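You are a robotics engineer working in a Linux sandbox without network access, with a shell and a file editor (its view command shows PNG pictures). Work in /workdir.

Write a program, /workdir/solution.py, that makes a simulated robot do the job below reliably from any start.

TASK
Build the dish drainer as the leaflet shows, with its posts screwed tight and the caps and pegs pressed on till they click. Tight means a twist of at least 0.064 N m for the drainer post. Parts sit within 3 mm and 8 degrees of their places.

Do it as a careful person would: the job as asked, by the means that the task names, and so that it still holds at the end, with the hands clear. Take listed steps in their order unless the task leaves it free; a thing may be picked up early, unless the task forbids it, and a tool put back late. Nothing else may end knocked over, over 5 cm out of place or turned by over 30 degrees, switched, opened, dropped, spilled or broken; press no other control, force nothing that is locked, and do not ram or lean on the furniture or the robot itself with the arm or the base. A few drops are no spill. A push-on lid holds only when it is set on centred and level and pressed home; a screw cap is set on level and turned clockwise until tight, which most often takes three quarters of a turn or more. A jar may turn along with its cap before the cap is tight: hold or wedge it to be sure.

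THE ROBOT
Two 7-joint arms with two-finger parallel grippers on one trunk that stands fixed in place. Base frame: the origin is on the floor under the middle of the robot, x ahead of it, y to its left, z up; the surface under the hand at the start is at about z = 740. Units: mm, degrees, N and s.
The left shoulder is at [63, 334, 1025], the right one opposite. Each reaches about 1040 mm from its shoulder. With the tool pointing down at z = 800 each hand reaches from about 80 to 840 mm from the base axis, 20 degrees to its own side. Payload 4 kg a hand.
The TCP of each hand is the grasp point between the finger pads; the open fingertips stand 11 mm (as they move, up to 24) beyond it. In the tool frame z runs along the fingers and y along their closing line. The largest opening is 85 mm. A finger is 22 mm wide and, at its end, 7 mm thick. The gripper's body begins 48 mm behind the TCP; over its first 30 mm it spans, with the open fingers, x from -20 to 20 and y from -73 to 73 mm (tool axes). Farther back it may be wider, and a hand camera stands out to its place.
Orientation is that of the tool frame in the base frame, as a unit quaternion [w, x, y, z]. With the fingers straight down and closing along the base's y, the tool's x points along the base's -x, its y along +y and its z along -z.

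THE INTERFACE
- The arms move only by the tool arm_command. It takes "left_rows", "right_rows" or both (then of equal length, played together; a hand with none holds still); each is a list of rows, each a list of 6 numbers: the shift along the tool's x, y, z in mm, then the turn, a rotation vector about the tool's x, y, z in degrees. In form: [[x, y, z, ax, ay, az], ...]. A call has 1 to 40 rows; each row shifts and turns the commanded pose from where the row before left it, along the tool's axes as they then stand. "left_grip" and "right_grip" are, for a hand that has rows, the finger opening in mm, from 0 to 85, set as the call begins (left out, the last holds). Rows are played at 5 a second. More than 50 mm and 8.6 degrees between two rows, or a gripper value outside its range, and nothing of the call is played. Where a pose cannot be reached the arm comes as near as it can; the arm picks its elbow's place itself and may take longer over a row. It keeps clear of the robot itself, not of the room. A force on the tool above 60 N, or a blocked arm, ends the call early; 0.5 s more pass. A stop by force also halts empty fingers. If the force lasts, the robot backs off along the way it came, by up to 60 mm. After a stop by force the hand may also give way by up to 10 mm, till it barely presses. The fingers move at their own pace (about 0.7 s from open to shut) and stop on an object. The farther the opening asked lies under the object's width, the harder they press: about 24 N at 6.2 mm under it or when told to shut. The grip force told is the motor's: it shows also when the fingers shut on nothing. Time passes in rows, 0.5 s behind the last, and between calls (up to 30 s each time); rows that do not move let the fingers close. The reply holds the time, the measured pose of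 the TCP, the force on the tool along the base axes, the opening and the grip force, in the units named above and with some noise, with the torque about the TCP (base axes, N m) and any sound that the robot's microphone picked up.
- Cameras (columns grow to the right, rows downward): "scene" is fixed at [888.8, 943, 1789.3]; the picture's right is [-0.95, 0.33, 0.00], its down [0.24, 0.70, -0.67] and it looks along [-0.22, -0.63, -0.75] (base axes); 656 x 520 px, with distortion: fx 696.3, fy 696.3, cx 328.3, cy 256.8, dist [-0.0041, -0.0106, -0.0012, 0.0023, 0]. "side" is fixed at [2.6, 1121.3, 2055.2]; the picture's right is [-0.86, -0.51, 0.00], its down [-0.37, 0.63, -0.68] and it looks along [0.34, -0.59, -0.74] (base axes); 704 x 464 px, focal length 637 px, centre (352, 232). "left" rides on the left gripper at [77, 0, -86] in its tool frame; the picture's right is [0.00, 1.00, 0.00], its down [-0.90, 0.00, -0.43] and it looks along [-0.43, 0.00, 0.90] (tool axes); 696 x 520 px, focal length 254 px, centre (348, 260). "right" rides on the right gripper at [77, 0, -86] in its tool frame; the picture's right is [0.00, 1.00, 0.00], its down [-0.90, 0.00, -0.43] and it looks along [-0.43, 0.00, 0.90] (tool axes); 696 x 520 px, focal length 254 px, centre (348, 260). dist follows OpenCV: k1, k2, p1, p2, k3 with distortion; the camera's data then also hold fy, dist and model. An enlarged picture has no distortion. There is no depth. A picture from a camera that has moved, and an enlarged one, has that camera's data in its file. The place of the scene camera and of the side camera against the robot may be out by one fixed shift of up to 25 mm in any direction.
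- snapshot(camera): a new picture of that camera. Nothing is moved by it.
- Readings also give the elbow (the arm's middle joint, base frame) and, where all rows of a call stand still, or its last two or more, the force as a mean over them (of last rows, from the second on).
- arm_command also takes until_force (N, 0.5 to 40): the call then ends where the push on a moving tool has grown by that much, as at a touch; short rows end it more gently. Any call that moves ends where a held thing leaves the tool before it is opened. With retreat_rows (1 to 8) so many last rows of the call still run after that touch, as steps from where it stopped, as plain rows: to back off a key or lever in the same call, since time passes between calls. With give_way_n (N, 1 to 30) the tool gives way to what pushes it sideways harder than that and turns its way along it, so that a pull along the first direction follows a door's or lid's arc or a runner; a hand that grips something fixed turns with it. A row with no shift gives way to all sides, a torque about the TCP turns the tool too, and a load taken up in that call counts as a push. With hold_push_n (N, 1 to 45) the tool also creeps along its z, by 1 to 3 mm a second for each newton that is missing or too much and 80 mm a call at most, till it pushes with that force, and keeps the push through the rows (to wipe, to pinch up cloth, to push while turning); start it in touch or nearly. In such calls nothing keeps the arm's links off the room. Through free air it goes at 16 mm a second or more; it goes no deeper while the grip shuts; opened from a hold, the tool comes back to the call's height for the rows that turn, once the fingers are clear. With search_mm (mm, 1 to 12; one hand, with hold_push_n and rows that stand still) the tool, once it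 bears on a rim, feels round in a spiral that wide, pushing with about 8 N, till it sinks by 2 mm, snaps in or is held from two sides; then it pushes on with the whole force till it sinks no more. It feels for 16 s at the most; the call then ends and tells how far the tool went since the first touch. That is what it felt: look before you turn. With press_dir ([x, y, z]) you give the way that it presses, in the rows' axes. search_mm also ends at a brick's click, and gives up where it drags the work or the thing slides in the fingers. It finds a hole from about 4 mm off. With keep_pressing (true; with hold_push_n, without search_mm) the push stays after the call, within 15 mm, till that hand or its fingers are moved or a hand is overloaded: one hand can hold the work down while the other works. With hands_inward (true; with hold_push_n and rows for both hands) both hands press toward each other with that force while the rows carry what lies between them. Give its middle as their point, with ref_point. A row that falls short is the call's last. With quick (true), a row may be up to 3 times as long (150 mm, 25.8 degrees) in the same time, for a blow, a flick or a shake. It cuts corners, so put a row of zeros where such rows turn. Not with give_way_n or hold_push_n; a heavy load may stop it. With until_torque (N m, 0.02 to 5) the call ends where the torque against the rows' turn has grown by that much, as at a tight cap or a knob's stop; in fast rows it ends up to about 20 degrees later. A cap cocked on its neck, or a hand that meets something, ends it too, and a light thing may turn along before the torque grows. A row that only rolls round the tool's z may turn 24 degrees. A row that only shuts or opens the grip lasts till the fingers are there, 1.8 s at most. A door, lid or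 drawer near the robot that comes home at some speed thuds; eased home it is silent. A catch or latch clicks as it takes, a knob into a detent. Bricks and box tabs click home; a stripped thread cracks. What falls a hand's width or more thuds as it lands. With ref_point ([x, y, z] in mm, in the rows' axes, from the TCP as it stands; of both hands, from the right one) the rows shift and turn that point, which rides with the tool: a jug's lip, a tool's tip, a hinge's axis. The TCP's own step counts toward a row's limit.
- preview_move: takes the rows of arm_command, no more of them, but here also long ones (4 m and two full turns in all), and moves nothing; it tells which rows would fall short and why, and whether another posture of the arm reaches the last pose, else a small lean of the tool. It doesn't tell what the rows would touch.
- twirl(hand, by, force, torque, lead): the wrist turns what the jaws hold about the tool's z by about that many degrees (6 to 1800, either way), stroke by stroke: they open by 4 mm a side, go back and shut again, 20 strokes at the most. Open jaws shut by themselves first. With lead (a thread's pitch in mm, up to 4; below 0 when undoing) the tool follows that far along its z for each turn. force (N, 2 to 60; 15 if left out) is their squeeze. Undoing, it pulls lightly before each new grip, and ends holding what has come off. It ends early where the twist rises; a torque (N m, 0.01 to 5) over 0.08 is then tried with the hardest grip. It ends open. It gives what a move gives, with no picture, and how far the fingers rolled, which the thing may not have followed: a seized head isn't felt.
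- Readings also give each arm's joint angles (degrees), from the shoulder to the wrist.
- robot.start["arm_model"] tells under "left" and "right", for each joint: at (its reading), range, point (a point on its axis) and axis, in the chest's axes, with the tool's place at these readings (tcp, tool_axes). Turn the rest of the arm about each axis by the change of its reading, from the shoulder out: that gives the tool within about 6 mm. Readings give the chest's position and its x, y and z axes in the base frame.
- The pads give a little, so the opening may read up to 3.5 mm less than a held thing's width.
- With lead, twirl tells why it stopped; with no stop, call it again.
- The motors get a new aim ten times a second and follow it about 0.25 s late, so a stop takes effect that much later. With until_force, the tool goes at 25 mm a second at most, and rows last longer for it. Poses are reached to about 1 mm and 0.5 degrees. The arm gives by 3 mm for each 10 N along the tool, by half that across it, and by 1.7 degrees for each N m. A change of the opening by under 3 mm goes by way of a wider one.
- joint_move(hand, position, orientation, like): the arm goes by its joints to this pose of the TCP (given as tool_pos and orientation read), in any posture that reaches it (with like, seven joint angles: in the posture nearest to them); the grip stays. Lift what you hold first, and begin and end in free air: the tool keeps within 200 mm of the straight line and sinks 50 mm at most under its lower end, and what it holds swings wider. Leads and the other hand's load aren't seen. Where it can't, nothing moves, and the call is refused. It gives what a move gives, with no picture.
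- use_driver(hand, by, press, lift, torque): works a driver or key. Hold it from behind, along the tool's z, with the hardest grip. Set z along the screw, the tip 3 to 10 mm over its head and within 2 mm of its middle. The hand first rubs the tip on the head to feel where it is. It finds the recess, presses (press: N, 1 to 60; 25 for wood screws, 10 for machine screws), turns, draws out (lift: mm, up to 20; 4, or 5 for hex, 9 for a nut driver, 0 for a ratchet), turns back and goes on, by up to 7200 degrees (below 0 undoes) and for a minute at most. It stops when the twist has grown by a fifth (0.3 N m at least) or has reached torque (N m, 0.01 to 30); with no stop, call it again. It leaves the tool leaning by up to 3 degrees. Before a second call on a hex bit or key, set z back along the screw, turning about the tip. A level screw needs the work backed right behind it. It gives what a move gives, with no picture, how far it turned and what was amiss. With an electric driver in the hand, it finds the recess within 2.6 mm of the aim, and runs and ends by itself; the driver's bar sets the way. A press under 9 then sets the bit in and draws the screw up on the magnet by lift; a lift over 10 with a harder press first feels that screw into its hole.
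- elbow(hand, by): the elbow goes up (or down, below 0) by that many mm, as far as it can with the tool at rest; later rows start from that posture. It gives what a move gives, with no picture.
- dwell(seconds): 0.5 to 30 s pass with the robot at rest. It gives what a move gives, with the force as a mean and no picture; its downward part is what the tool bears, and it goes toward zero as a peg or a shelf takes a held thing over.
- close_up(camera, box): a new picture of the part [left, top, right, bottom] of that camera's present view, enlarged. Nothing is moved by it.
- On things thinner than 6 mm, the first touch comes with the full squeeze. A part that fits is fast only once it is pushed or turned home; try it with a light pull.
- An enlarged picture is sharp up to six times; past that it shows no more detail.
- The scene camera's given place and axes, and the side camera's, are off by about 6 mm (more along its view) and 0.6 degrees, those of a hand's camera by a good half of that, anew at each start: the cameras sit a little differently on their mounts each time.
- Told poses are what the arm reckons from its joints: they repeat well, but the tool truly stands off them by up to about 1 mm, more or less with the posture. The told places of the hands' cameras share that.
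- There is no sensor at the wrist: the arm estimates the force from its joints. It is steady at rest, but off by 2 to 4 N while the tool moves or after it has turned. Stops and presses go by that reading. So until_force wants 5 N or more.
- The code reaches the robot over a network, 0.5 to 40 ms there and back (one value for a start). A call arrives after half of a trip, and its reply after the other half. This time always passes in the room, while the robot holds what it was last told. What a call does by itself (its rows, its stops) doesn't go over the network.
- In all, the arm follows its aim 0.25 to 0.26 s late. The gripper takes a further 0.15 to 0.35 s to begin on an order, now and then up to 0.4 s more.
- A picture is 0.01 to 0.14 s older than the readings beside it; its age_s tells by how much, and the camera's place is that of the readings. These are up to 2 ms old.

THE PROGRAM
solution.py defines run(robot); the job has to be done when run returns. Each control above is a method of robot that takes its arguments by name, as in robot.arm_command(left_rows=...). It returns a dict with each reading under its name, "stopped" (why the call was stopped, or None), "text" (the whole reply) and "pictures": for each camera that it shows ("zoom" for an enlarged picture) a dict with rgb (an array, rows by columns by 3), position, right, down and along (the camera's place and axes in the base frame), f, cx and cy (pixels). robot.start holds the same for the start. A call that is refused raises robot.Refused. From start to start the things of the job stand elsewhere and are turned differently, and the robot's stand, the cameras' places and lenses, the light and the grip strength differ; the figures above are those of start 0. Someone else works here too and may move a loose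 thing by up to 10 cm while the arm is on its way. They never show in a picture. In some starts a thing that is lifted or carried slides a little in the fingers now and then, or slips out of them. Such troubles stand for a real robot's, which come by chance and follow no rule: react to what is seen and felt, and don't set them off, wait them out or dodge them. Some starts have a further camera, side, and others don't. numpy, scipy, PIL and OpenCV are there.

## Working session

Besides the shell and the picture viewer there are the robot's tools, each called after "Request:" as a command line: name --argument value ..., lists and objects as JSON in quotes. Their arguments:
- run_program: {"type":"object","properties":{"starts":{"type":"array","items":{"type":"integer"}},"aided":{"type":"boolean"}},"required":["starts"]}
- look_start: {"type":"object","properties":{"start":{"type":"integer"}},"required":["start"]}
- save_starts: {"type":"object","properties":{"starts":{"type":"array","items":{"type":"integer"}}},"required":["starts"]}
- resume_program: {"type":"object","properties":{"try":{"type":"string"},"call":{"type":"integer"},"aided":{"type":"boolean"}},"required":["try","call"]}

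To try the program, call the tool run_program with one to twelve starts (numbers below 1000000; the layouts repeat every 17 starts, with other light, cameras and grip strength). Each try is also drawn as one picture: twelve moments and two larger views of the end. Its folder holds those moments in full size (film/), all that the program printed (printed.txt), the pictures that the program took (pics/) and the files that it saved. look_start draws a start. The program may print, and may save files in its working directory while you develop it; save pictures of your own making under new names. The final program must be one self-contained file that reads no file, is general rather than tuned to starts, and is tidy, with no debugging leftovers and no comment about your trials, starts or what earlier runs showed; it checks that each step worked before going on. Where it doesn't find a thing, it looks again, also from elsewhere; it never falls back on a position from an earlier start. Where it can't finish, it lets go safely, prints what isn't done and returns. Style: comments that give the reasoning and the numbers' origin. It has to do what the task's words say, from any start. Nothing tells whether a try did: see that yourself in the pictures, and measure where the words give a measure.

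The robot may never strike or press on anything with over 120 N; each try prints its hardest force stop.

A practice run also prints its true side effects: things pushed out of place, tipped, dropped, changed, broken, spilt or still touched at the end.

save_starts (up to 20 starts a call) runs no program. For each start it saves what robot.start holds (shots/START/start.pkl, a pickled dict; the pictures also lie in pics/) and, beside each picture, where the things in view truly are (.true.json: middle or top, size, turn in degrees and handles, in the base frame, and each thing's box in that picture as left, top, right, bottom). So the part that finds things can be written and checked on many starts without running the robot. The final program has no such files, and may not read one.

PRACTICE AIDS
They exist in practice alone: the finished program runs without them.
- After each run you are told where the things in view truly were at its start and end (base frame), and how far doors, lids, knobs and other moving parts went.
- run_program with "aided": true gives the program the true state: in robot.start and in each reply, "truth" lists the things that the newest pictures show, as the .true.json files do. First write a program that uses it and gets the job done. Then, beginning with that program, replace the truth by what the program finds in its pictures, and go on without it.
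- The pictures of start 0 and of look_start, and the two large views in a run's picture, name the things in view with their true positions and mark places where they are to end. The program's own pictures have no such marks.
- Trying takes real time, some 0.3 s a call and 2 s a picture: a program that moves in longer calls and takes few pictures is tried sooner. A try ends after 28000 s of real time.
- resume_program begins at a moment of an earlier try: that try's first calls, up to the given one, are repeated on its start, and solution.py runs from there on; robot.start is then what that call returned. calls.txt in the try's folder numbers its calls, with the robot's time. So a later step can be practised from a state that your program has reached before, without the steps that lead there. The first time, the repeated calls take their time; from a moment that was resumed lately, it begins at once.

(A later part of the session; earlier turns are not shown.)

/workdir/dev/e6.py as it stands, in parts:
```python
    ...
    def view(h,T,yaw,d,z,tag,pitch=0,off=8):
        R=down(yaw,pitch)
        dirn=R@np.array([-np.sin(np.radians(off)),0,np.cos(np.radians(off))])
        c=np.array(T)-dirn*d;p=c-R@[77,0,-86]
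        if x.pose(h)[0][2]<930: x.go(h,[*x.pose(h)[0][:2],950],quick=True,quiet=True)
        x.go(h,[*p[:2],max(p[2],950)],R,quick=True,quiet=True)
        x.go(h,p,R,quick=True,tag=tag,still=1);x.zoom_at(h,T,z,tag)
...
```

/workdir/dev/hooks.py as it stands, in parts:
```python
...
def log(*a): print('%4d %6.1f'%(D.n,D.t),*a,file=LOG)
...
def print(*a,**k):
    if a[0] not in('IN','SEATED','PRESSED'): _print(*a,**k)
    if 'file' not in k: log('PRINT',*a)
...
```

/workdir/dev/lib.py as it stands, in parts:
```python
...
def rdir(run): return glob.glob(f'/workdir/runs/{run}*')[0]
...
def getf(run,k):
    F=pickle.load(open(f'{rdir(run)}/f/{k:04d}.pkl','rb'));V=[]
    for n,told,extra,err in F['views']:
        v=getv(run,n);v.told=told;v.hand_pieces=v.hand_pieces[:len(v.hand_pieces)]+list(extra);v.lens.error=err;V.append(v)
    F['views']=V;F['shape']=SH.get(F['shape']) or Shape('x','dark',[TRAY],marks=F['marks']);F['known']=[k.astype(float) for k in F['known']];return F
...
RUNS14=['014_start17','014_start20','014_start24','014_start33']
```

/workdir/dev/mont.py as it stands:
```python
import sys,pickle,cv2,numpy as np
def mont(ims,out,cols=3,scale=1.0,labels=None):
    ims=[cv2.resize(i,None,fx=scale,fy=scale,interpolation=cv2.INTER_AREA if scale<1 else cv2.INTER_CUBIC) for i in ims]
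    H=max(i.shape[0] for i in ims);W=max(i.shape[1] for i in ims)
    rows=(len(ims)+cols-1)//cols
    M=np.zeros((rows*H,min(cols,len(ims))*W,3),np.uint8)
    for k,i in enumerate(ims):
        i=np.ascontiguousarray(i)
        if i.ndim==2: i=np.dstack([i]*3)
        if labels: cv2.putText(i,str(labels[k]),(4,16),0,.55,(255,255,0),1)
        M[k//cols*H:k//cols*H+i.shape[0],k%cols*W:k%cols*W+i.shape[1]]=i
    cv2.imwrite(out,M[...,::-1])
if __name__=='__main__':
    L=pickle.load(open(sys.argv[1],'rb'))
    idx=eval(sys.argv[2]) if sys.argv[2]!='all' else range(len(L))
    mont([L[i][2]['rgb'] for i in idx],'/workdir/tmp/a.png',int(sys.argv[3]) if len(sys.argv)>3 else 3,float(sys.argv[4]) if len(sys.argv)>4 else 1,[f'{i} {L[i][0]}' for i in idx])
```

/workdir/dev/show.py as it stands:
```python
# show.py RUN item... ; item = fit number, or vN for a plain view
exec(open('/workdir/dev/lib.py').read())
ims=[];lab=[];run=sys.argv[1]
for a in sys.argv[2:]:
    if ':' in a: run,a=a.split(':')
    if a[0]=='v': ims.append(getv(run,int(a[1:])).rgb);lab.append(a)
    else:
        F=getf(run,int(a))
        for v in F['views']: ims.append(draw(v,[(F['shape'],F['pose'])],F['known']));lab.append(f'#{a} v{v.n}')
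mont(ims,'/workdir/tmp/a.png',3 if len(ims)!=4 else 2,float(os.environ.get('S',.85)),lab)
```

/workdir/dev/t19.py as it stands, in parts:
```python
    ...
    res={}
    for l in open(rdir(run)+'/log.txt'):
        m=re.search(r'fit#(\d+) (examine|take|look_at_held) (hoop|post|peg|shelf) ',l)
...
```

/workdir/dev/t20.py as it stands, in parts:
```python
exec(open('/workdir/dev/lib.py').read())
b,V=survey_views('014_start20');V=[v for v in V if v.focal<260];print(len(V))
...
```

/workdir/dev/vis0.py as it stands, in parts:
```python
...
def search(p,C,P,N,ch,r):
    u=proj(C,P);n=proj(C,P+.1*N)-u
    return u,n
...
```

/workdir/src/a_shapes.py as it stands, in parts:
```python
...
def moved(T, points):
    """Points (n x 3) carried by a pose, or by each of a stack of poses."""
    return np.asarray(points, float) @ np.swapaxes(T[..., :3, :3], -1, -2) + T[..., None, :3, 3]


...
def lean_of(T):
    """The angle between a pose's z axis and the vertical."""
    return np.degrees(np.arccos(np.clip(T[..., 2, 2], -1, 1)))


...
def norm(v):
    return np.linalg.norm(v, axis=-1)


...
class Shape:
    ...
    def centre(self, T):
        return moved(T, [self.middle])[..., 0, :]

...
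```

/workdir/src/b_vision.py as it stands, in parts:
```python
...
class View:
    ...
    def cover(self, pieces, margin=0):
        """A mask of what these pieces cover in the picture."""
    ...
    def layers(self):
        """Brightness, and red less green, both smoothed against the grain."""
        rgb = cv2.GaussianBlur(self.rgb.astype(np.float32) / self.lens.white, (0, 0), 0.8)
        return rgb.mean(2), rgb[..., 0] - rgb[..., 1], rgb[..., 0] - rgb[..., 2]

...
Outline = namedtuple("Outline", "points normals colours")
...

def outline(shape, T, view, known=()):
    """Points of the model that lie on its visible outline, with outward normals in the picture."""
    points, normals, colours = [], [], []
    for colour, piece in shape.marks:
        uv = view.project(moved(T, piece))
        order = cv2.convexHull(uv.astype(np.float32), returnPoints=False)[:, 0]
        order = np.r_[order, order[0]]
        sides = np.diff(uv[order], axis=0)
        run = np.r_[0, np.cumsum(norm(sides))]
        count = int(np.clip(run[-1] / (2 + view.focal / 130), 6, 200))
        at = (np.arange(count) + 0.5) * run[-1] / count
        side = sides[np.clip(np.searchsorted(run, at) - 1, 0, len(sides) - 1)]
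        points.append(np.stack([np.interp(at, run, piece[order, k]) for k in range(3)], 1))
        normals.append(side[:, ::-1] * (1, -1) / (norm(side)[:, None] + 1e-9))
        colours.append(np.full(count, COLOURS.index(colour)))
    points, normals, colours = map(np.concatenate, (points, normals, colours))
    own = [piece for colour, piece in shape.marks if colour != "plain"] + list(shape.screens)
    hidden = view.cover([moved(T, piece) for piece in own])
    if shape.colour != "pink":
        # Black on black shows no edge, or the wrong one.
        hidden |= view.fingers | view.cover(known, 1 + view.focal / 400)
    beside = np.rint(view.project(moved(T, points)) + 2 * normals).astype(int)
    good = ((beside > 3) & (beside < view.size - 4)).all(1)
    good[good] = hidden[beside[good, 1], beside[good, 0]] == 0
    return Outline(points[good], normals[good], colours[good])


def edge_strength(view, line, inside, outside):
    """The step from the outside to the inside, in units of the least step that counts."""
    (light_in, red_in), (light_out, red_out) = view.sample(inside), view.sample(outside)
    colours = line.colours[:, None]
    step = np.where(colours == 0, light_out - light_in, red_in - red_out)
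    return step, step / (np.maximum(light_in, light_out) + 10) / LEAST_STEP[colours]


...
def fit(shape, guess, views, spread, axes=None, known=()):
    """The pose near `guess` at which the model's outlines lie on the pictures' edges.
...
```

```bash
cd /workdir && cat > dev/t21.py <<'E'
exec(open('/workdir/dev/lib.py').read())
import re,inspect
src=open('/workdir/src/b_vision.py').read()
a=src.index('def outline(');b=src.index('def edge_strength')
old=src[a:b]
V={}
V['old']=old
V['front']=old.replace('''    beside = np.rint''','''    else:
        eye=view.eye[:3,3];d=norm(shape.centre(T)-eye)
        hidden |= view.cover([p for p in view.hand_pieces if norm(p.mean(0)-eye)<d],1)
    beside = np.rint''')
V['ray']=old.replace('''    return Outline(''','''    if shape.colour=='pink':
        eye=view.eye[:3,3];W=moved(T,points)
        W=W+(shape.centre(T)-W)*.08
        for piece in view.hand_pieces:
            faces = ConvexHull(piece).equations
            start, slope = faces[:, :3] @ eye + faces[:, 3], (W - eye) @ faces[:, :3].T
            t = -start / slope
            good&=~(np.where(slope < 0, t, 0).max(1) < np.where(slope > 0, t, 1).min(1))
    return Outline(''')
for run in RUNS14:
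    seen=set()
    for l in open(rdir(run)+'/log.txt'):
        m=re.search(r'fit#(\d+) look_at_held (cap|cup) (\[.*?\])',l)
        if not m or m[3] in seen: continue
        seen.add(m[3]);F=getf(run,int(m[1]))
        if F['guess'][2,3]<895 and m[2]=='cap': continue
        out=[]
        for k,v in V.items():
            exec(v)
            f=fit(F['shape'],F['guess'],F['views'],(2,.5,1.5,1,1.5,1),F['axes'],F['known'])
            d=(F['shape'].centre(f.pose)-F['shape'].centre(F['guess']))@F['axes'][:3,:3]
            out.append('%s a%.2f n%2d d%s l%.1f'%(k,f.agreement,f.count,d.round(1),lean_of(f.pose)))
        print(run[-2:],m[1],m[2],'z%.0f'%F['guess'][2,3],' | '.join(out))
E
python3 dev/t21.py
```

```text
17 134 cap z909 old a0.56 n45 d[-0.2  0.1  0.2] l0.8 | front a0.67 n42 d[-0.1 -0.1  0.2] l0.6 | ray a0.67 n47 d[-0.2  0.1  0.2] l0.7
20 133 cap z910 old a0.54 n46 d[-0.3 -0.7  0.1] l1.6 | front a0.67 n37 d[-0.3 -0.5  0. ] l1.0 | ray a0.60 n44 d[-0.3 -0.7 -0. ] l1.2
20 200 cap z911 old a0.53 n45 d[-0.1 -0.7  0. ] l0.7 | front a0.62 n36 d[-0.1 -0.5  0. ] l0.7 | ray a0.60 n44 d[-0.2 -0.7  0. ] l0.4
20 241 cap z911 old a0.50 n43 d[-0.3 -0.5 -0.1] l0.4 | front a0.63 n34 d[-0.3 -0.4 -0.1] l0.5 | ray a0.52 n38 d[-0.3 -0.6 -0.1] l0.4
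20 282 cap z913 old a0.58 n49 d[-0.8 -0.4  0.1] l1.2 | front a0.66 n32 d[-0.7 -0.5 -0. ] l1.1 | ray a0.56 n38 d[-0.7 -0.5  0. ] l1.4
20 365 cap z912 old a0.57 n49 d[-0.2  0.2  0.2] l0.8 | front a0.63 n36 d[-0.1  0.1  0.2] l1.2 | ray a0.61 n51 d[-0.1  0.2  0.2] l1.0
20 406 cap z912 old a0.63 n53 d[-0.7 -0.8  0.6] l1.3 | front a0.67 n42 d[-0.6 -0.7  0.6] l1.1 | ray a0.70 n50 d[-0.8 -0.8  0.7] l1.4
20 438 cap z911 old a0.63 n55 d[-0.1 -0.2  0. ] l0.2 | front a0.77 n50 d[-0.3 -0.   0.1] l1.0 | ray a0.72 n55 d[-0.1 -0.2 -0. ] l0.3
20 469 cap z912 old a0.62 n56 d[-0.2 -0.6 -0.2] l0.7 | front a0.78 n43 d[-0.  -0.4 -0.4] l0.7 | ray a0.73 n55 d[-0.2 -0.5 -0.1] l0.8
20 509 cup z898 old a0.74 n200 d[-0.4 -0.   1.6] l0.7 | front a0.84 n172 d[-0.5 -0.1  1.8] l0.6 | ray a0.77 n195 d[-0.4 -0.1  1.6] l0.7
24 130 cap z909 old a0.45 n38 d[-0.9  0.9  0.8] l0.7 | front a0.48 n24 d[-0.2 -0.2  0. ] l0.6 | ray a0.52 n32 d[-1.  1.  1.] l0.4
24 158 cap z911 old a0.46 n39 d[-0.5 -0.   1.5] l0.4 | front a0.44 n21 d[ 0.2 -0.2  1.2] l0.6 | ray a0.52 n36 d[-0.4 -0.   1.3] l0.4
24 199 cap z911 old a0.50 n43 d[-1.   0.9  0.7] l0.7 | front a0.52 n27 d[-0.3 -0.1 -0.2] l0.5 | ray a0.53 n35 d[-1.1  1.   0.7] l1.1
24 240 cap z911 old a0.46 n39 d[-0.3 -0.2  0.3] l0.6 | front a0.50 n24 d[ 0.5 -0.3  0.3] l1.4 | ray a0.56 n39 d[-0.2 -0.3  0.3] l0.8
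33 134 cap z911 old a0.60 n53 d[ 0.2  0.8 -0.7] l1.5 | front a0.78 n41 d[ 0.3  0.7 -0.9] l0.3 | ray a0.69 n48 d[ 0.3  0.7 -0.8] l1.2
33 243 cap z913 old a0.57 n52 d[ 1.1  0.6 -1.2] l1.4 | front a0.70 n34 d[ 0.9  0.7 -0.8] l0.7 | ray a0.68 n46 d[ 1.   0.4 -1.2] l0.7
```

```bash
cd /workdir && python3 dev/show.py 014_start24 130 158 014_start20:133 && echo ok
```

```text
ok
```

View /workdir/tmp/a.png

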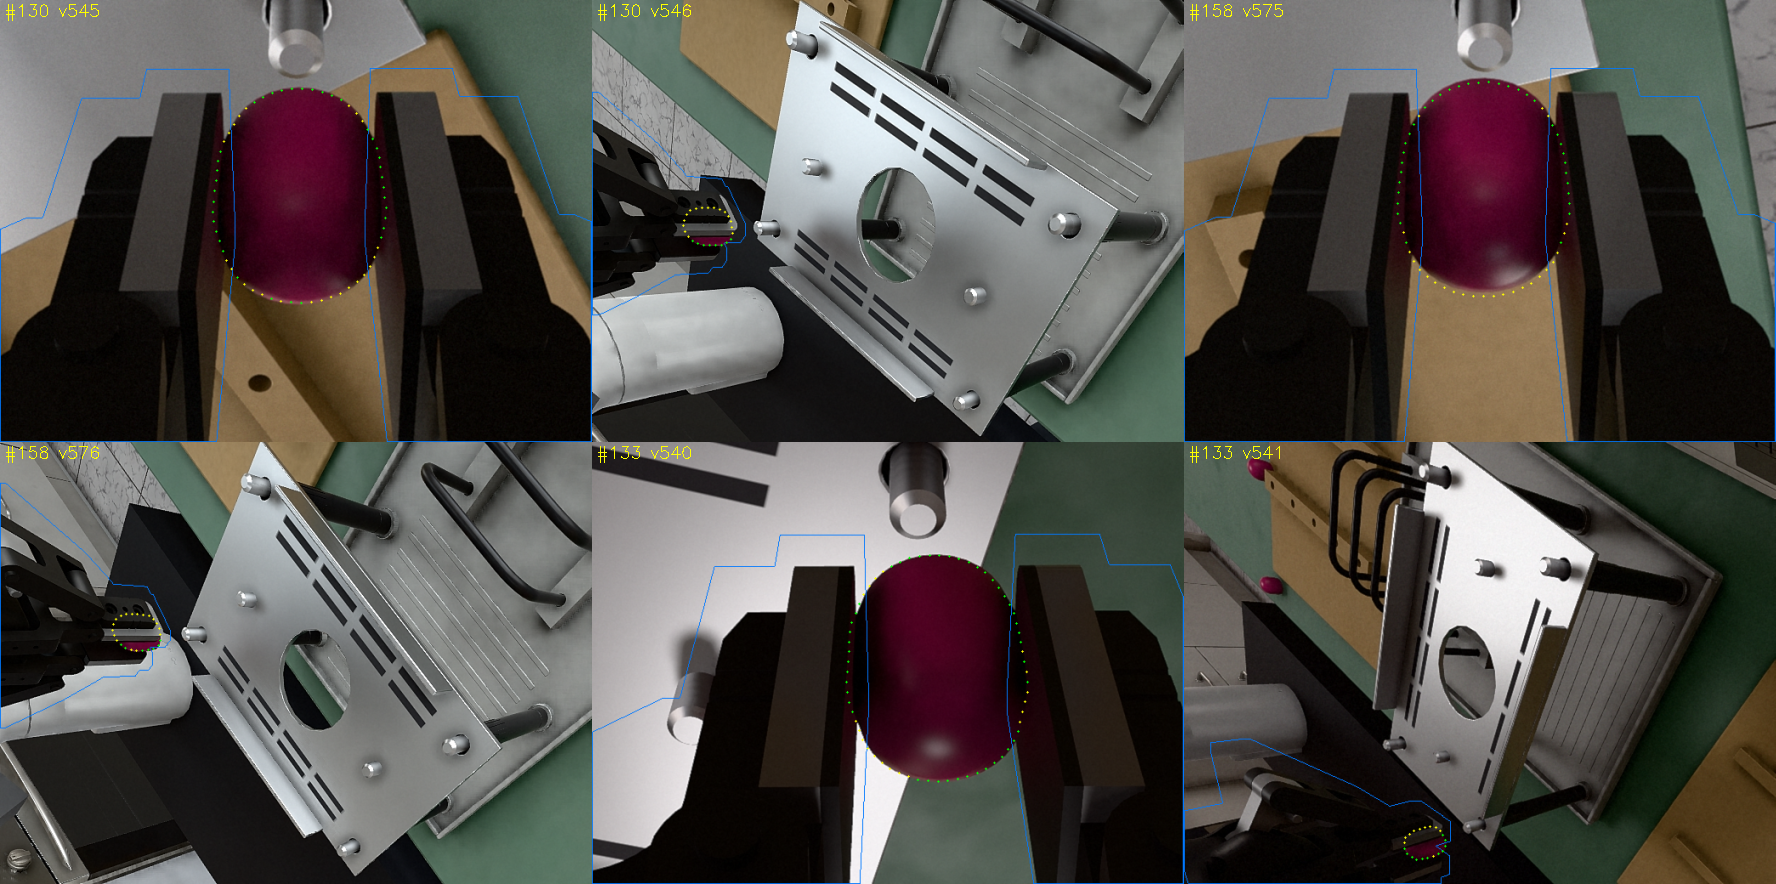

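```bash
cd /workdir && cat > dev/t22.py <<'E'
exec(open('/workdir/dev/lib.py').read())
import re,inspect
src=open('/workdir/src/b_vision.py').read()
a=src.index('def outline(');b=src.index('def edge_strength')
old=src[a:b]
exec(old.replace('''    beside = np.rint''','''    else:
        eye=view.eye[:3,3];d=norm(shape.centre(T)-eye)
        hidden |= view.cover([p for p in view.hand_pieces if norm(p.mean(0)-eye)<d],1)
    beside = np.rint'''))
def setl(v,mode):
    li,r,w=v.layers()
    rgb = cv2.GaussianBlur(v.rgb.astype(np.float32) / v.lens.white, (0, 0), 0.8)
    if mode=='rg': v.smooth=np.dstack([li,r])
    if mode=='mag': v.smooth=np.dstack([li,r-w/2])
    if mode=='rel': v.smooth=np.dstack([li*0+90,100*(r-w/2)/(li+12)])
for run in RUNS14:
    seen=set();res={}
    for l in open(rdir(run)+'/log.txt'):
        m=re.search(r'fit#(\d+) (look_at_held|examine|take|install) (cap|cup) (\[.*?\])',l)
        if not m or m[4] in seen: continue
        seen.add(m[4]);F=getf(run,int(m[1]))
        if m[2]=='look_at_held' and F['guess'][2,3]<895 and m[3]=='cap': continue
        out=[]
        for k in ('rg','mag','rel'):
            for v in F['views']: setl(v,k)
            f=fit(F['shape'],F['guess'],F['views'],F['spread'],F['axes'],F['known'])
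            d=(F['shape'].centre(f.pose)-F['shape'].centre(F['guess']))@(F['axes'][:3,:3] if F['axes'] is not None else np.eye(3))
            out.append('%s a%.2f n%2d d%s l%.0f'%(k,f.agreement,f.count,d.round(1),lean_of(f.pose)))
        print(run[-2:],m[1],m[2][:4],m[3],' | '.join(out))
E
python3 dev/t22.py | cut -c1-170
```

```text
17 117 exam cap rg a1.00 n72 d[-0.4  0.3  0.1] l1 | mag a1.00 n72 d[-0.4  0.3  0. ] l1 | rel a1.00 n72 d[-0.4  0.2 -0.1] l2
17 131 take cap rg a0.86 n35 d[ 0.  -0.3  0. ] l0 | mag a0.70 n29 d[ 0.  -0.4 -0. ] l0 | rel a0.87 n36 d[-0.1 -0.6 -0. ] l0
17 134 look cap rg a0.70 n43 d[-0.  -0.1  0.1] l1 | mag a0.61 n38 d[-0.1 -0.1  0.1] l0 | rel a0.78 n49 d[ 0.  -0.1  0. ] l0
17 184 exam cap rg a0.00 n 0 d[0. 0. 0.] l11 | mag a0.00 n 0 d[0. 0. 0.] l11 | rel a0.00 n 0 d[0. 0. 0.] l11
17 198 exam cap rg a0.98 n80 d[ 0.4  0.6 -3.3] l88 | mag a0.93 n76 d[ 0.4  0.6 -3.4] l88 | rel a0.97 n79 d[ 0.3  0.5 -2.9] l88
17 212 exam cap rg a0.00 n 0 d[0. 0. 0.] l88 | mag a0.00 n 0 d[0. 0. 0.] l88 | rel a0.00 n 0 d[0. 0. 0.] l88
17 226 exam cap rg a0.99 n90 d[-0.5  1.1 -0.8] l89 | mag a0.94 n86 d[-0.5  1.1 -1. ] l88 | rel a0.97 n89 d[-0.4  1.1 -0.9] l88
17 240 exam cap rg a1.00 n91 d[-0.1 -0.1 -0.7] l88 | mag a0.95 n87 d[-0.1 -0.  -0.9] l88 | rel a0.98 n90 d[-0.1 -0.2 -0.5] l87
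20 116 exam cap rg a0.95 n70 d[-0.6  1.  -0.7] l1 | mag a0.93 n69 d[-0.5  0.9 -0.6] l1 | rel a0.94 n70 d[-0.5  0.9 -0.7] l1
20 130 take cap rg a1.00 n50 d[-0.1  0.  -0. ] l0 | mag a0.96 n48 d[-0.  0. -0.] l0 | rel a0.99 n50 d[-0.  0. -0.] l0
20 133 look cap rg a0.68 n38 d[-0.3 -0.5  0.1] l2 | mag a0.42 n24 d[-0.3 -0.5  0.3] l1 | rel a0.82 n47 d[ 0.3 -0.5 -0.6] l3
20 183 exam cap rg a1.00 n70 d[-0.4  0.8 -0.9] l1 | mag a1.00 n70 d[-0.4  0.8 -0.9] l1 | rel a1.00 n70 d[-0.4  0.7 -1. ] l1
20 197 take cap rg a1.00 n49 d[-0.2  0.1 -0. ] l0 | mag a1.00 n49 d[-0.2  0.1 -0. ] l0 | rel a1.00 n49 d[-0.2  0.1 -0. ] l0
20 200 look cap rg a0.59 n35 d[-0.1 -0.5  0. ] l1 | mag a0.35 n21 d[-0.1 -0.7  0.1] l2 | rel a0.76 n44 d[ 0.2 -0.4 -0.1] l4
20 224 exam cap rg a1.00 n71 d[ 0.4 -0.1  0. ] l2 | mag a1.00 n71 d[ 0.4 -0.1  0. ] l2 | rel a1.00 n71 d[ 0.4 -0.1 -0.1] l2
20 238 take cap rg a1.00 n49 d[-0.1  0.1 -0. ] l0 | mag a0.96 n47 d[-0.1  0.1 -0. ] l0 | rel a1.00 n49 d[-0.1  0.  -0. ] l0
20 241 look cap rg a0.49 n27 d[-0.3 -0.5  0. ] l1 | mag a0.35 n19 d[-0.4 -0.5  0.1] l1 | rel a0.81 n43 d[ 0.2 -0.4 -0.4] l4
20 265 exam cap rg a1.00 n70 d[-0.1  1.8  0.2] l1 | mag a1.00 n70 d[-0.1  1.8  0.2] l1 | rel a1.00 n70 d[-0.1  1.8  0.1] l1
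20 279 take cap rg a1.00 n50 d[ 0.4  0.4 -0. ] l0 | mag a1.00 n50 d[ 0.4  0.4 -0. ] l0 | rel a1.00 n50 d[ 0.4  0.3 -0. ] l0
20 282 look cap rg a0.70 n34 d[-0.7 -0.6  0. ] l2 | mag a0.49 n24 d[-0.8 -0.5  0.1] l1 | rel a0.85 n42 d[-0.3 -0.5 -0.3] l4
20 347 inst cap rg a0.79 n53 d[-0.9  0.   0.1] l1 | mag a0.51 n34 d[-1.   0.1 -0.1] l0 | rel a0.74 n50 d[-0.7 -0.3  0.7] l1
20 348 exam cap rg a0.97 n73 d[-1.9 -1.   0.6] l2 | mag a0.98 n73 d[-1.9 -1.   0.6] l2 | rel a0.95 n71 d[-1.8 -1.   0.5] l2
20 362 take cap rg a0.95 n54 d[ 0.1 -0.2 -0.1] l0 | mag a0.98 n56 d[ 0.1 -0.2 -0.1] l0 | rel a1.00 n57 d[ 0.2 -0.1 -0.1] l0
20 365 look cap rg a0.63 n36 d[-0.1  0.1  0.2] l2 | mag a0.49 n28 d[-0.2  0.1  0.4] l1 | rel a0.76 n45 d[ 0.1  0.2 -0. ] l2
20 389 exam cap rg a0.93 n66 d[-0.9  0.8 -0. ] l4 | mag a0.93 n66 d[-0.9  0.8 -0.1] l4 | rel a0.93 n66 d[-0.9  0.8 -0.2] l4
20 403 take cap rg a1.00 n46 d[ 0.3  0.5 -0.1] l3 | mag a1.00 n46 d[ 0.3  0.5 -0.1] l3 | rel a1.00 n46 d[ 0.4  0.4 -0. ] l4
20 406 look cap rg a0.66 n42 d[-0.6 -0.7  0.6] l1 | mag a0.44 n28 d[-0.9 -0.8  0.7] l2 | rel a0.74 n43 d[-0.1 -0.5  0. ] l3
20 420 inst cap rg a0.82 n36 d[-0.4 -0.5 -0.2] l1 | mag a0.63 n28 d[-0.4 -0.5 -0.1] l0 | rel a0.79 n35 d[-0.5 -0.6 -0.3] l1
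20 421 exam cap rg a1.00 n79 d[-1.2 -1.5 -0.5] l1 | mag a0.99 n78 d[-1.2 -1.5 -0.5] l1 | rel a1.00 n79 d[-1.2 -1.6 -0.6] l1
20 435 take cap rg a1.00 n45 d[-0.6 -0.1 -0. ] l0 | mag a0.99 n45 d[-0.6 -0.1 -0. ] l0 | rel a0.99 n45 d[-0.6 -0.2 -0. ] l0
20 438 look cap rg a0.79 n49 d[-0.3  0.   0.2] l1 | mag a0.72 n45 d[-0.3  0.   0.2] l2 | rel a0.80 n50 d[-0.1  0.1 -0.1] l0
20 451 inst cap rg a0.86 n59 d[-0.5 -0.6 -0.3] l1 | mag a0.75 n51 d[-0.5 -0.6 -0.5] l0 | rel a0.81 n55 d[-0.5 -0.7 -0.7] l0
20 452 exam cap rg a1.00 n69 d[-1.6 -0.7 -1.7] l1 | mag a1.00 n69 d[-1.6 -0.7 -1.7] l1 | rel a1.00 n69 d[-1.6 -0.8 -1.9] l1
20 466 take cap rg a1.00 n50 d[-0.1 -0.2 -0. ] l0 | mag a1.00 n50 d[-0.1 -0.2 -0. ] l0 | rel a1.00 n50 d[-0.  -0.2 -0. ] l0
20 469 look cap rg a0.82 n45 d[-0.1 -0.4 -0.2] l1 | mag a0.43 n24 d[-0.1 -0.3 -0.1] l2 | rel a0.85 n46 d[ 0.4 -0.3 -0.8] l2
20 482 inst cap rg a0.68 n47 d[ 0.4 -0.6 -0.6] l0 | mag a0.44 n30 d[ 0.4 -0.6 -0.7] l0 | rel a0.74 n52 d[ 0.4 -0.8 -0.1] l1
20 505 exam cup rg a0.86 n265 d[ 0.4  0.6 -0.2] l1 | mag a0.88 n270 d[ 0.3  0.6 -0.2] l1 | rel a0.91 n274 d[ 0.3  0.6 -0.3] l1
20 506 take cup rg a0.94 n136 d[ 0.5 -0.5 -0. ] l0 | mag a0.95 n137 d[ 0.5 -0.5 -0. ] l0 | rel a0.93 n135 d[ 0.5 -0.5 -0. ] l0
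20 509 look cup rg a0.84 n173 d[-0.5 -0.   1.7] l1 | mag a0.84 n171 d[-0.6 -0.1  1.8] l1 | rel a0.86 n175 d[-0.5 -0.1  1.6] l1
20 522 inst cup rg a0.65 n133 d[ 0.2 -0.9 -1.8] l1 | mag a0.66 n135 d[ 0.1 -0.9 -1.7] l1 | rel a0.67 n138 d[ 0.3 -0.8 -1.5] l1
24 113 exam cap rg a0.99 n69 d[-0.5 -0.  -0.7] l1 | mag a0.99 n69 d[-0.5 -0.  -0.8] l1 | rel a0.96 n67 d[-0.5 -0.  -0.7] l1
24 127 take cap rg a1.00 n47 d[0.2 0.2 0. ] l0 | mag a0.91 n43 d[0.2 0.2 0. ] l0 | rel a0.98 n46 d[0.2 0.2 0. ] l0
24 130 look cap rg a0.45 n23 d[-0.3 -0.1  0.2] l1 | mag a0.49 n25 d[-0.3 -0.1  0.2] l1 | rel a0.81 n42 d[-0.1 -0.1  0.3] l3
24 141 exam cap rg a0.98 n68 d[ 0.5 -0.1  0.1] l0 | mag a0.93 n64 d[ 0.5 -0.1  0.1] l0 | rel a0.97 n68 d[0.5 0.  0. ] l1
24 155 take cap rg a1.00 n48 d[-0.2  0.  -0. ] l0 | mag a1.00 n48 d[-0.1  0.  -0. ] l0 | rel a1.00 n48 d[-0.1 -0.  -0. ] l0
24 158 look cap rg a0.47 n22 d[ 0.  -0.1  1.3] l1 | mag a0.45 n20 d[ 0.  -0.   1.5] l1 | rel a0.79 n38 d[ 0.4 -0.   1.3] l1
24 182 exam cap rg a0.98 n68 d[-0.1 -0.3  0.4] l1 | mag a0.93 n64 d[-0.1 -0.3  0.3] l1 | rel a0.98 n68 d[-0.1 -0.2  0.4] l1
24 196 take cap rg a1.00 n47 d[-0.2  0.1 -0. ] l0 | mag a1.00 n47 d[-0.2  0.1 -0. ] l0 | rel a1.00 n47 d[-0.2  0.1 -0. ] l0
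24 199 look cap rg a0.50 n26 d[-0.4  0.  -0.1] l1 | mag a0.48 n26 d[-0.4  0.  -0. ] l0 | rel a0.75 n39 d[-0.  -0.  -0.2] l2
24 223 exam cap rg a0.98 n68 d[-0.2  0.5 -1. ] l0 | mag a0.94 n65 d[-0.1  0.5 -1. ] l0 | rel a0.97 n67 d[-0.1  0.5 -1.1] l1
24 237 take cap rg a1.00 n47 d[-0.  -0.2 -0. ] l0 | mag a0.96 n45 d[-0.  -0.2 -0. ] l0 | rel a0.96 n45 d[-0.  -0.2 -0. ] l0
24 240 look cap rg a0.48 n22 d[ 0.2 -0.1  0.3] l2 | mag a0.55 n26 d[ 0.2 -0.3  0.2] l1 | rel a0.83 n39 d[ 0.3 -0.2  0.6] l2
33 117 exam cap rg a1.00 n69 d[-0.9 -1.1 -0.9] l1 | mag a1.00 n69 d[-0.9 -1.1 -0.9] l1 | rel a1.00 n69 d[-0.9 -1.1 -1. ] l2
33 131 take cap rg a1.00 n49 d[-0.5  0.   0. ] l0 | mag a1.00 n49 d[-0.6  0.   0. ] l0 | rel a1.00 n49 d[-0.5  0.  -0. ] l0
33 134 look cap rg a0.76 n40 d[ 0.3  0.7 -0.9] l1 | mag a0.71 n36 d[ 0.3  0.6 -0.9] l2 | rel a0.93 n47 d[ 1.   0.7 -1.6] l2
33 225 inst cap rg a0.81 n55 d[-0.4 -0.4 -0.1] l0 | mag a0.68 n46 d[-0.5 -0.3 -0.2] l0 | rel a0.78 n53 d[-0.4 -0.3 -0.2] l0
33 226 exam cap rg a1.00 n71 d[-0.3 -1.3 -1.5] l1 | mag a1.00 n71 d[-0.3 -1.3 -1.5] l2 | rel a0.99 n70 d[-0.2 -1.3 -1.7] l1
33 240 take cap rg a1.00 n49 d[-1.2  0.8  0. ] l0 | mag a1.00 n49 d[-1.2  0.8  0. ] l0 | rel a1.00 n49 d[-1.2  0.8  0. ] l0
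33 243 look cap rg a0.72 n36 d[ 0.9  0.8 -0.8] l1 | mag a0.54 n25 d[ 1.   0.6 -1.3] l1 | rel a0.85 n40 d[ 1.   0.6 -1. ] l2
33 293 exam cap rg a0.08 n 5 d[-7.9  0.2  0.8] l1 | mag a0.00 n 0 d[0. 0. 0.] l1 | rel a0.10 n 7 d[-0.1  5.8  0.8] l1
33 307 exam cap rg a0.68 n53 d[-0.6  1.4 -5.5] l75 | mag a0.67 n53 d[-0.6  1.4 -5.5] l75 | rel a0.65 n51 d[-0.5  0.8 -6.3] l79
33 321 exam cap rg a0.58 n41 d[-0.6 -1.9 -4.4] l10 | mag a0.64 n45 d[-0.9 -0.5 -2.6] l11 | rel a0.70 n50 d[-0.3 -3.2 -5.7] l10
33 335 exam cap rg a0.99 n81 d[ 0.   0.1 -0. ] l89 | mag a0.99 n81 d[ 0.   0.1 -0.1] l89 | rel a0.99 n81 d[0.1 0.1 0.1] l87
```

```bash
cd /workdir && python3 dev/lg.py 014_start20 752 768 a | cut -c1-170; python3 dev/lg.py 014_start20 889 896 a | cut -c1-170; sed -n '753,757p' runs/014_start20/calls.txt | cut -c1-400
```

```text
752 l lower/insert 9 [504.2 -191.7 902.1] y177 t[2. -10.] F [0.2, -0.6, 2.8] w 19.5 34.6 j7 -44 ey 25
753 l press/insert 10 {'hold_push_n': 30} [504.9 -191.5 897.5] y177 t[1. -11.] F [-8.1, 7.4, 30.6] w 19.1 34.4 j7 -44 ey 26 !! heard: snap
753 PRINT IN cap [0.7 -4.1 0.9] False 0
754 l set_fingers/let_go 1 {'left_grip': 33.0} [504.8 -191.4 897.5] y177 t[1. -11.] F [-0.1, -2.1, 0.7] w 33.3 0.0 j7 -44 ey 27
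755 l install/install 5 [505.1 -192.1 921.3] y177 t[2. -10.] F [-0.3, -1.2, 0.6] w 33.3 0.1 j7 -44 ey 28
756 l travel/park 1 [505. -192.3 934.3] y177 t[2. -10.] F [0.6, -0.6, 1.5] w 33.3 0.0 j7 -44 ey 30
757 l travel/park 5 [427.7 129.7 968.5] y178 t[1. -5.] F [-0.5, -1.2, 1.2] w 33.3 0.0 j7 -22 ey 236
758 l travel/park 5 [349.7 448.1 1020.1] y-180 t[0. 0.] F [-0.7, -0.8, 0.0] w 33.3 0.0 j7 25 ey 330
759 l travel/park 3 [349.6 451.3 1020.1] y180 t[-0. -0.] F [-0.2, -1.7, 0.8] w 33.3 0.1 j7 26 ey 331
760 r travel/move 4 {'right_grip': 0.0} [508.3 -190.1 940.7] y-136 t[0. 0.] F [-0.4, 0.7, -0.4] w 0.0 28.0 j7 30 ey -265
761 r travel/move 3 [506.7 -190.5 939.8] y-136 t[0. 0.] F [0.4, 0.4, -1.4] w 0.0 28.1 j7 30 ey -265
762 r settle/press_home 2 [507.2 -189.8 935.5] y-136 t[-0. 0.] F [-1.7, -0.4, 0.0] w 0.0 28.0 j7 30 ey -263
763 r settle/press_home 2 [507.2 -190.8 936.2] y-136 t[0. -0.] F [-1.3, -1.6, -0.8] w 0.0 28.3 j7 30 ey -266
764 r lower/press_home 9 [507.4 -190.7 917.4] y-136 t[0. -0.] F [1.2, 1.8, 3.4] w 0.0 24.6 j7 30 ey -263
765 r press/press_home 10 {'hold_push_n': 42} [507.9 -190.7 917. ] y-135 t[0. -1.] F [-7.5, 0.0, 40.8] w 0.0 24.7 j7 30 ey -264
765 PRINT PRESSED -0.960973443920011 0
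766 r press_home/install 6 {'right_grip': 40.0} [506.8 -190.3 941. ] y-136 t[-0. 1.] F [0.8, 1.5, -0.7] w 39.9 0.1 j7 30 ey -266
889 r press/press_home 10 {'hold_push_n': 42} [360.1 -136.3 967.3] y-135 t[1. -1.] F [-2.3, -3.1, 41.4] w 0.0 24.9 j7 13 ey -291
889 PRINT PRESSED 0.881677425226485 0
890 r press_home/install 6 {'right_grip': 40.0} [353.9 -142. 991. ] y-135 t[-1. 1.] F [-0.5, 1.3, -1.0] w 39.9 0.1 j7 12 ey -294
893  fit#488 base_in shelf [891] a0.98 n367 c [420.1 -140.2 879. ] lean 0.0 d [0.7 0. 0. ] [0. 0. -0.1]
893  fit#489 base_in shelf [893] a0.99 n207 c [421.3 -139.6 878.5] lean 0.1 d [1.9 0.7 -0.5] [0.1 -0. -0.1]
893  fit#490 install peg [892, 893] a0.99 n99 c [354.6 -138.9 907.5] lean 2.8 d [-2.5 0.7 0.2] [-1.6 -2.3 -0. ]
893 PRINT SEATED peg 0.99 [1.2 0.2 2.8]
893 ==== install peg 15 real 3101
894 l travel/move 4 {'left_grip': 85.0} [355.7 290.7 1030.5] y135 t[-18. 0.] F [-1.4, -1.0, -2.5] w 85.1 0.0 j7 64 ey 331
895 l travel/move 4 {'left_grip': 85.0} [428.8 474.6 1029.6] y90 t[0. -0.] F [-0.6, 0.4, -0.5] w 85.1 0.0 j7 116 ey 349
896 l travel/move 3 [430.4 475.2 1030.8] y90 t[0. -0.] F [0.3, -0.2, -1.5] w 85.1 0.0 j7 116 ey 349
753 1062.3 s arm_command
754 1064.4 s arm_command
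755 1066.0 s arm_command
756 1066.7 s arm_command
757 1068.6 s arm_command
```

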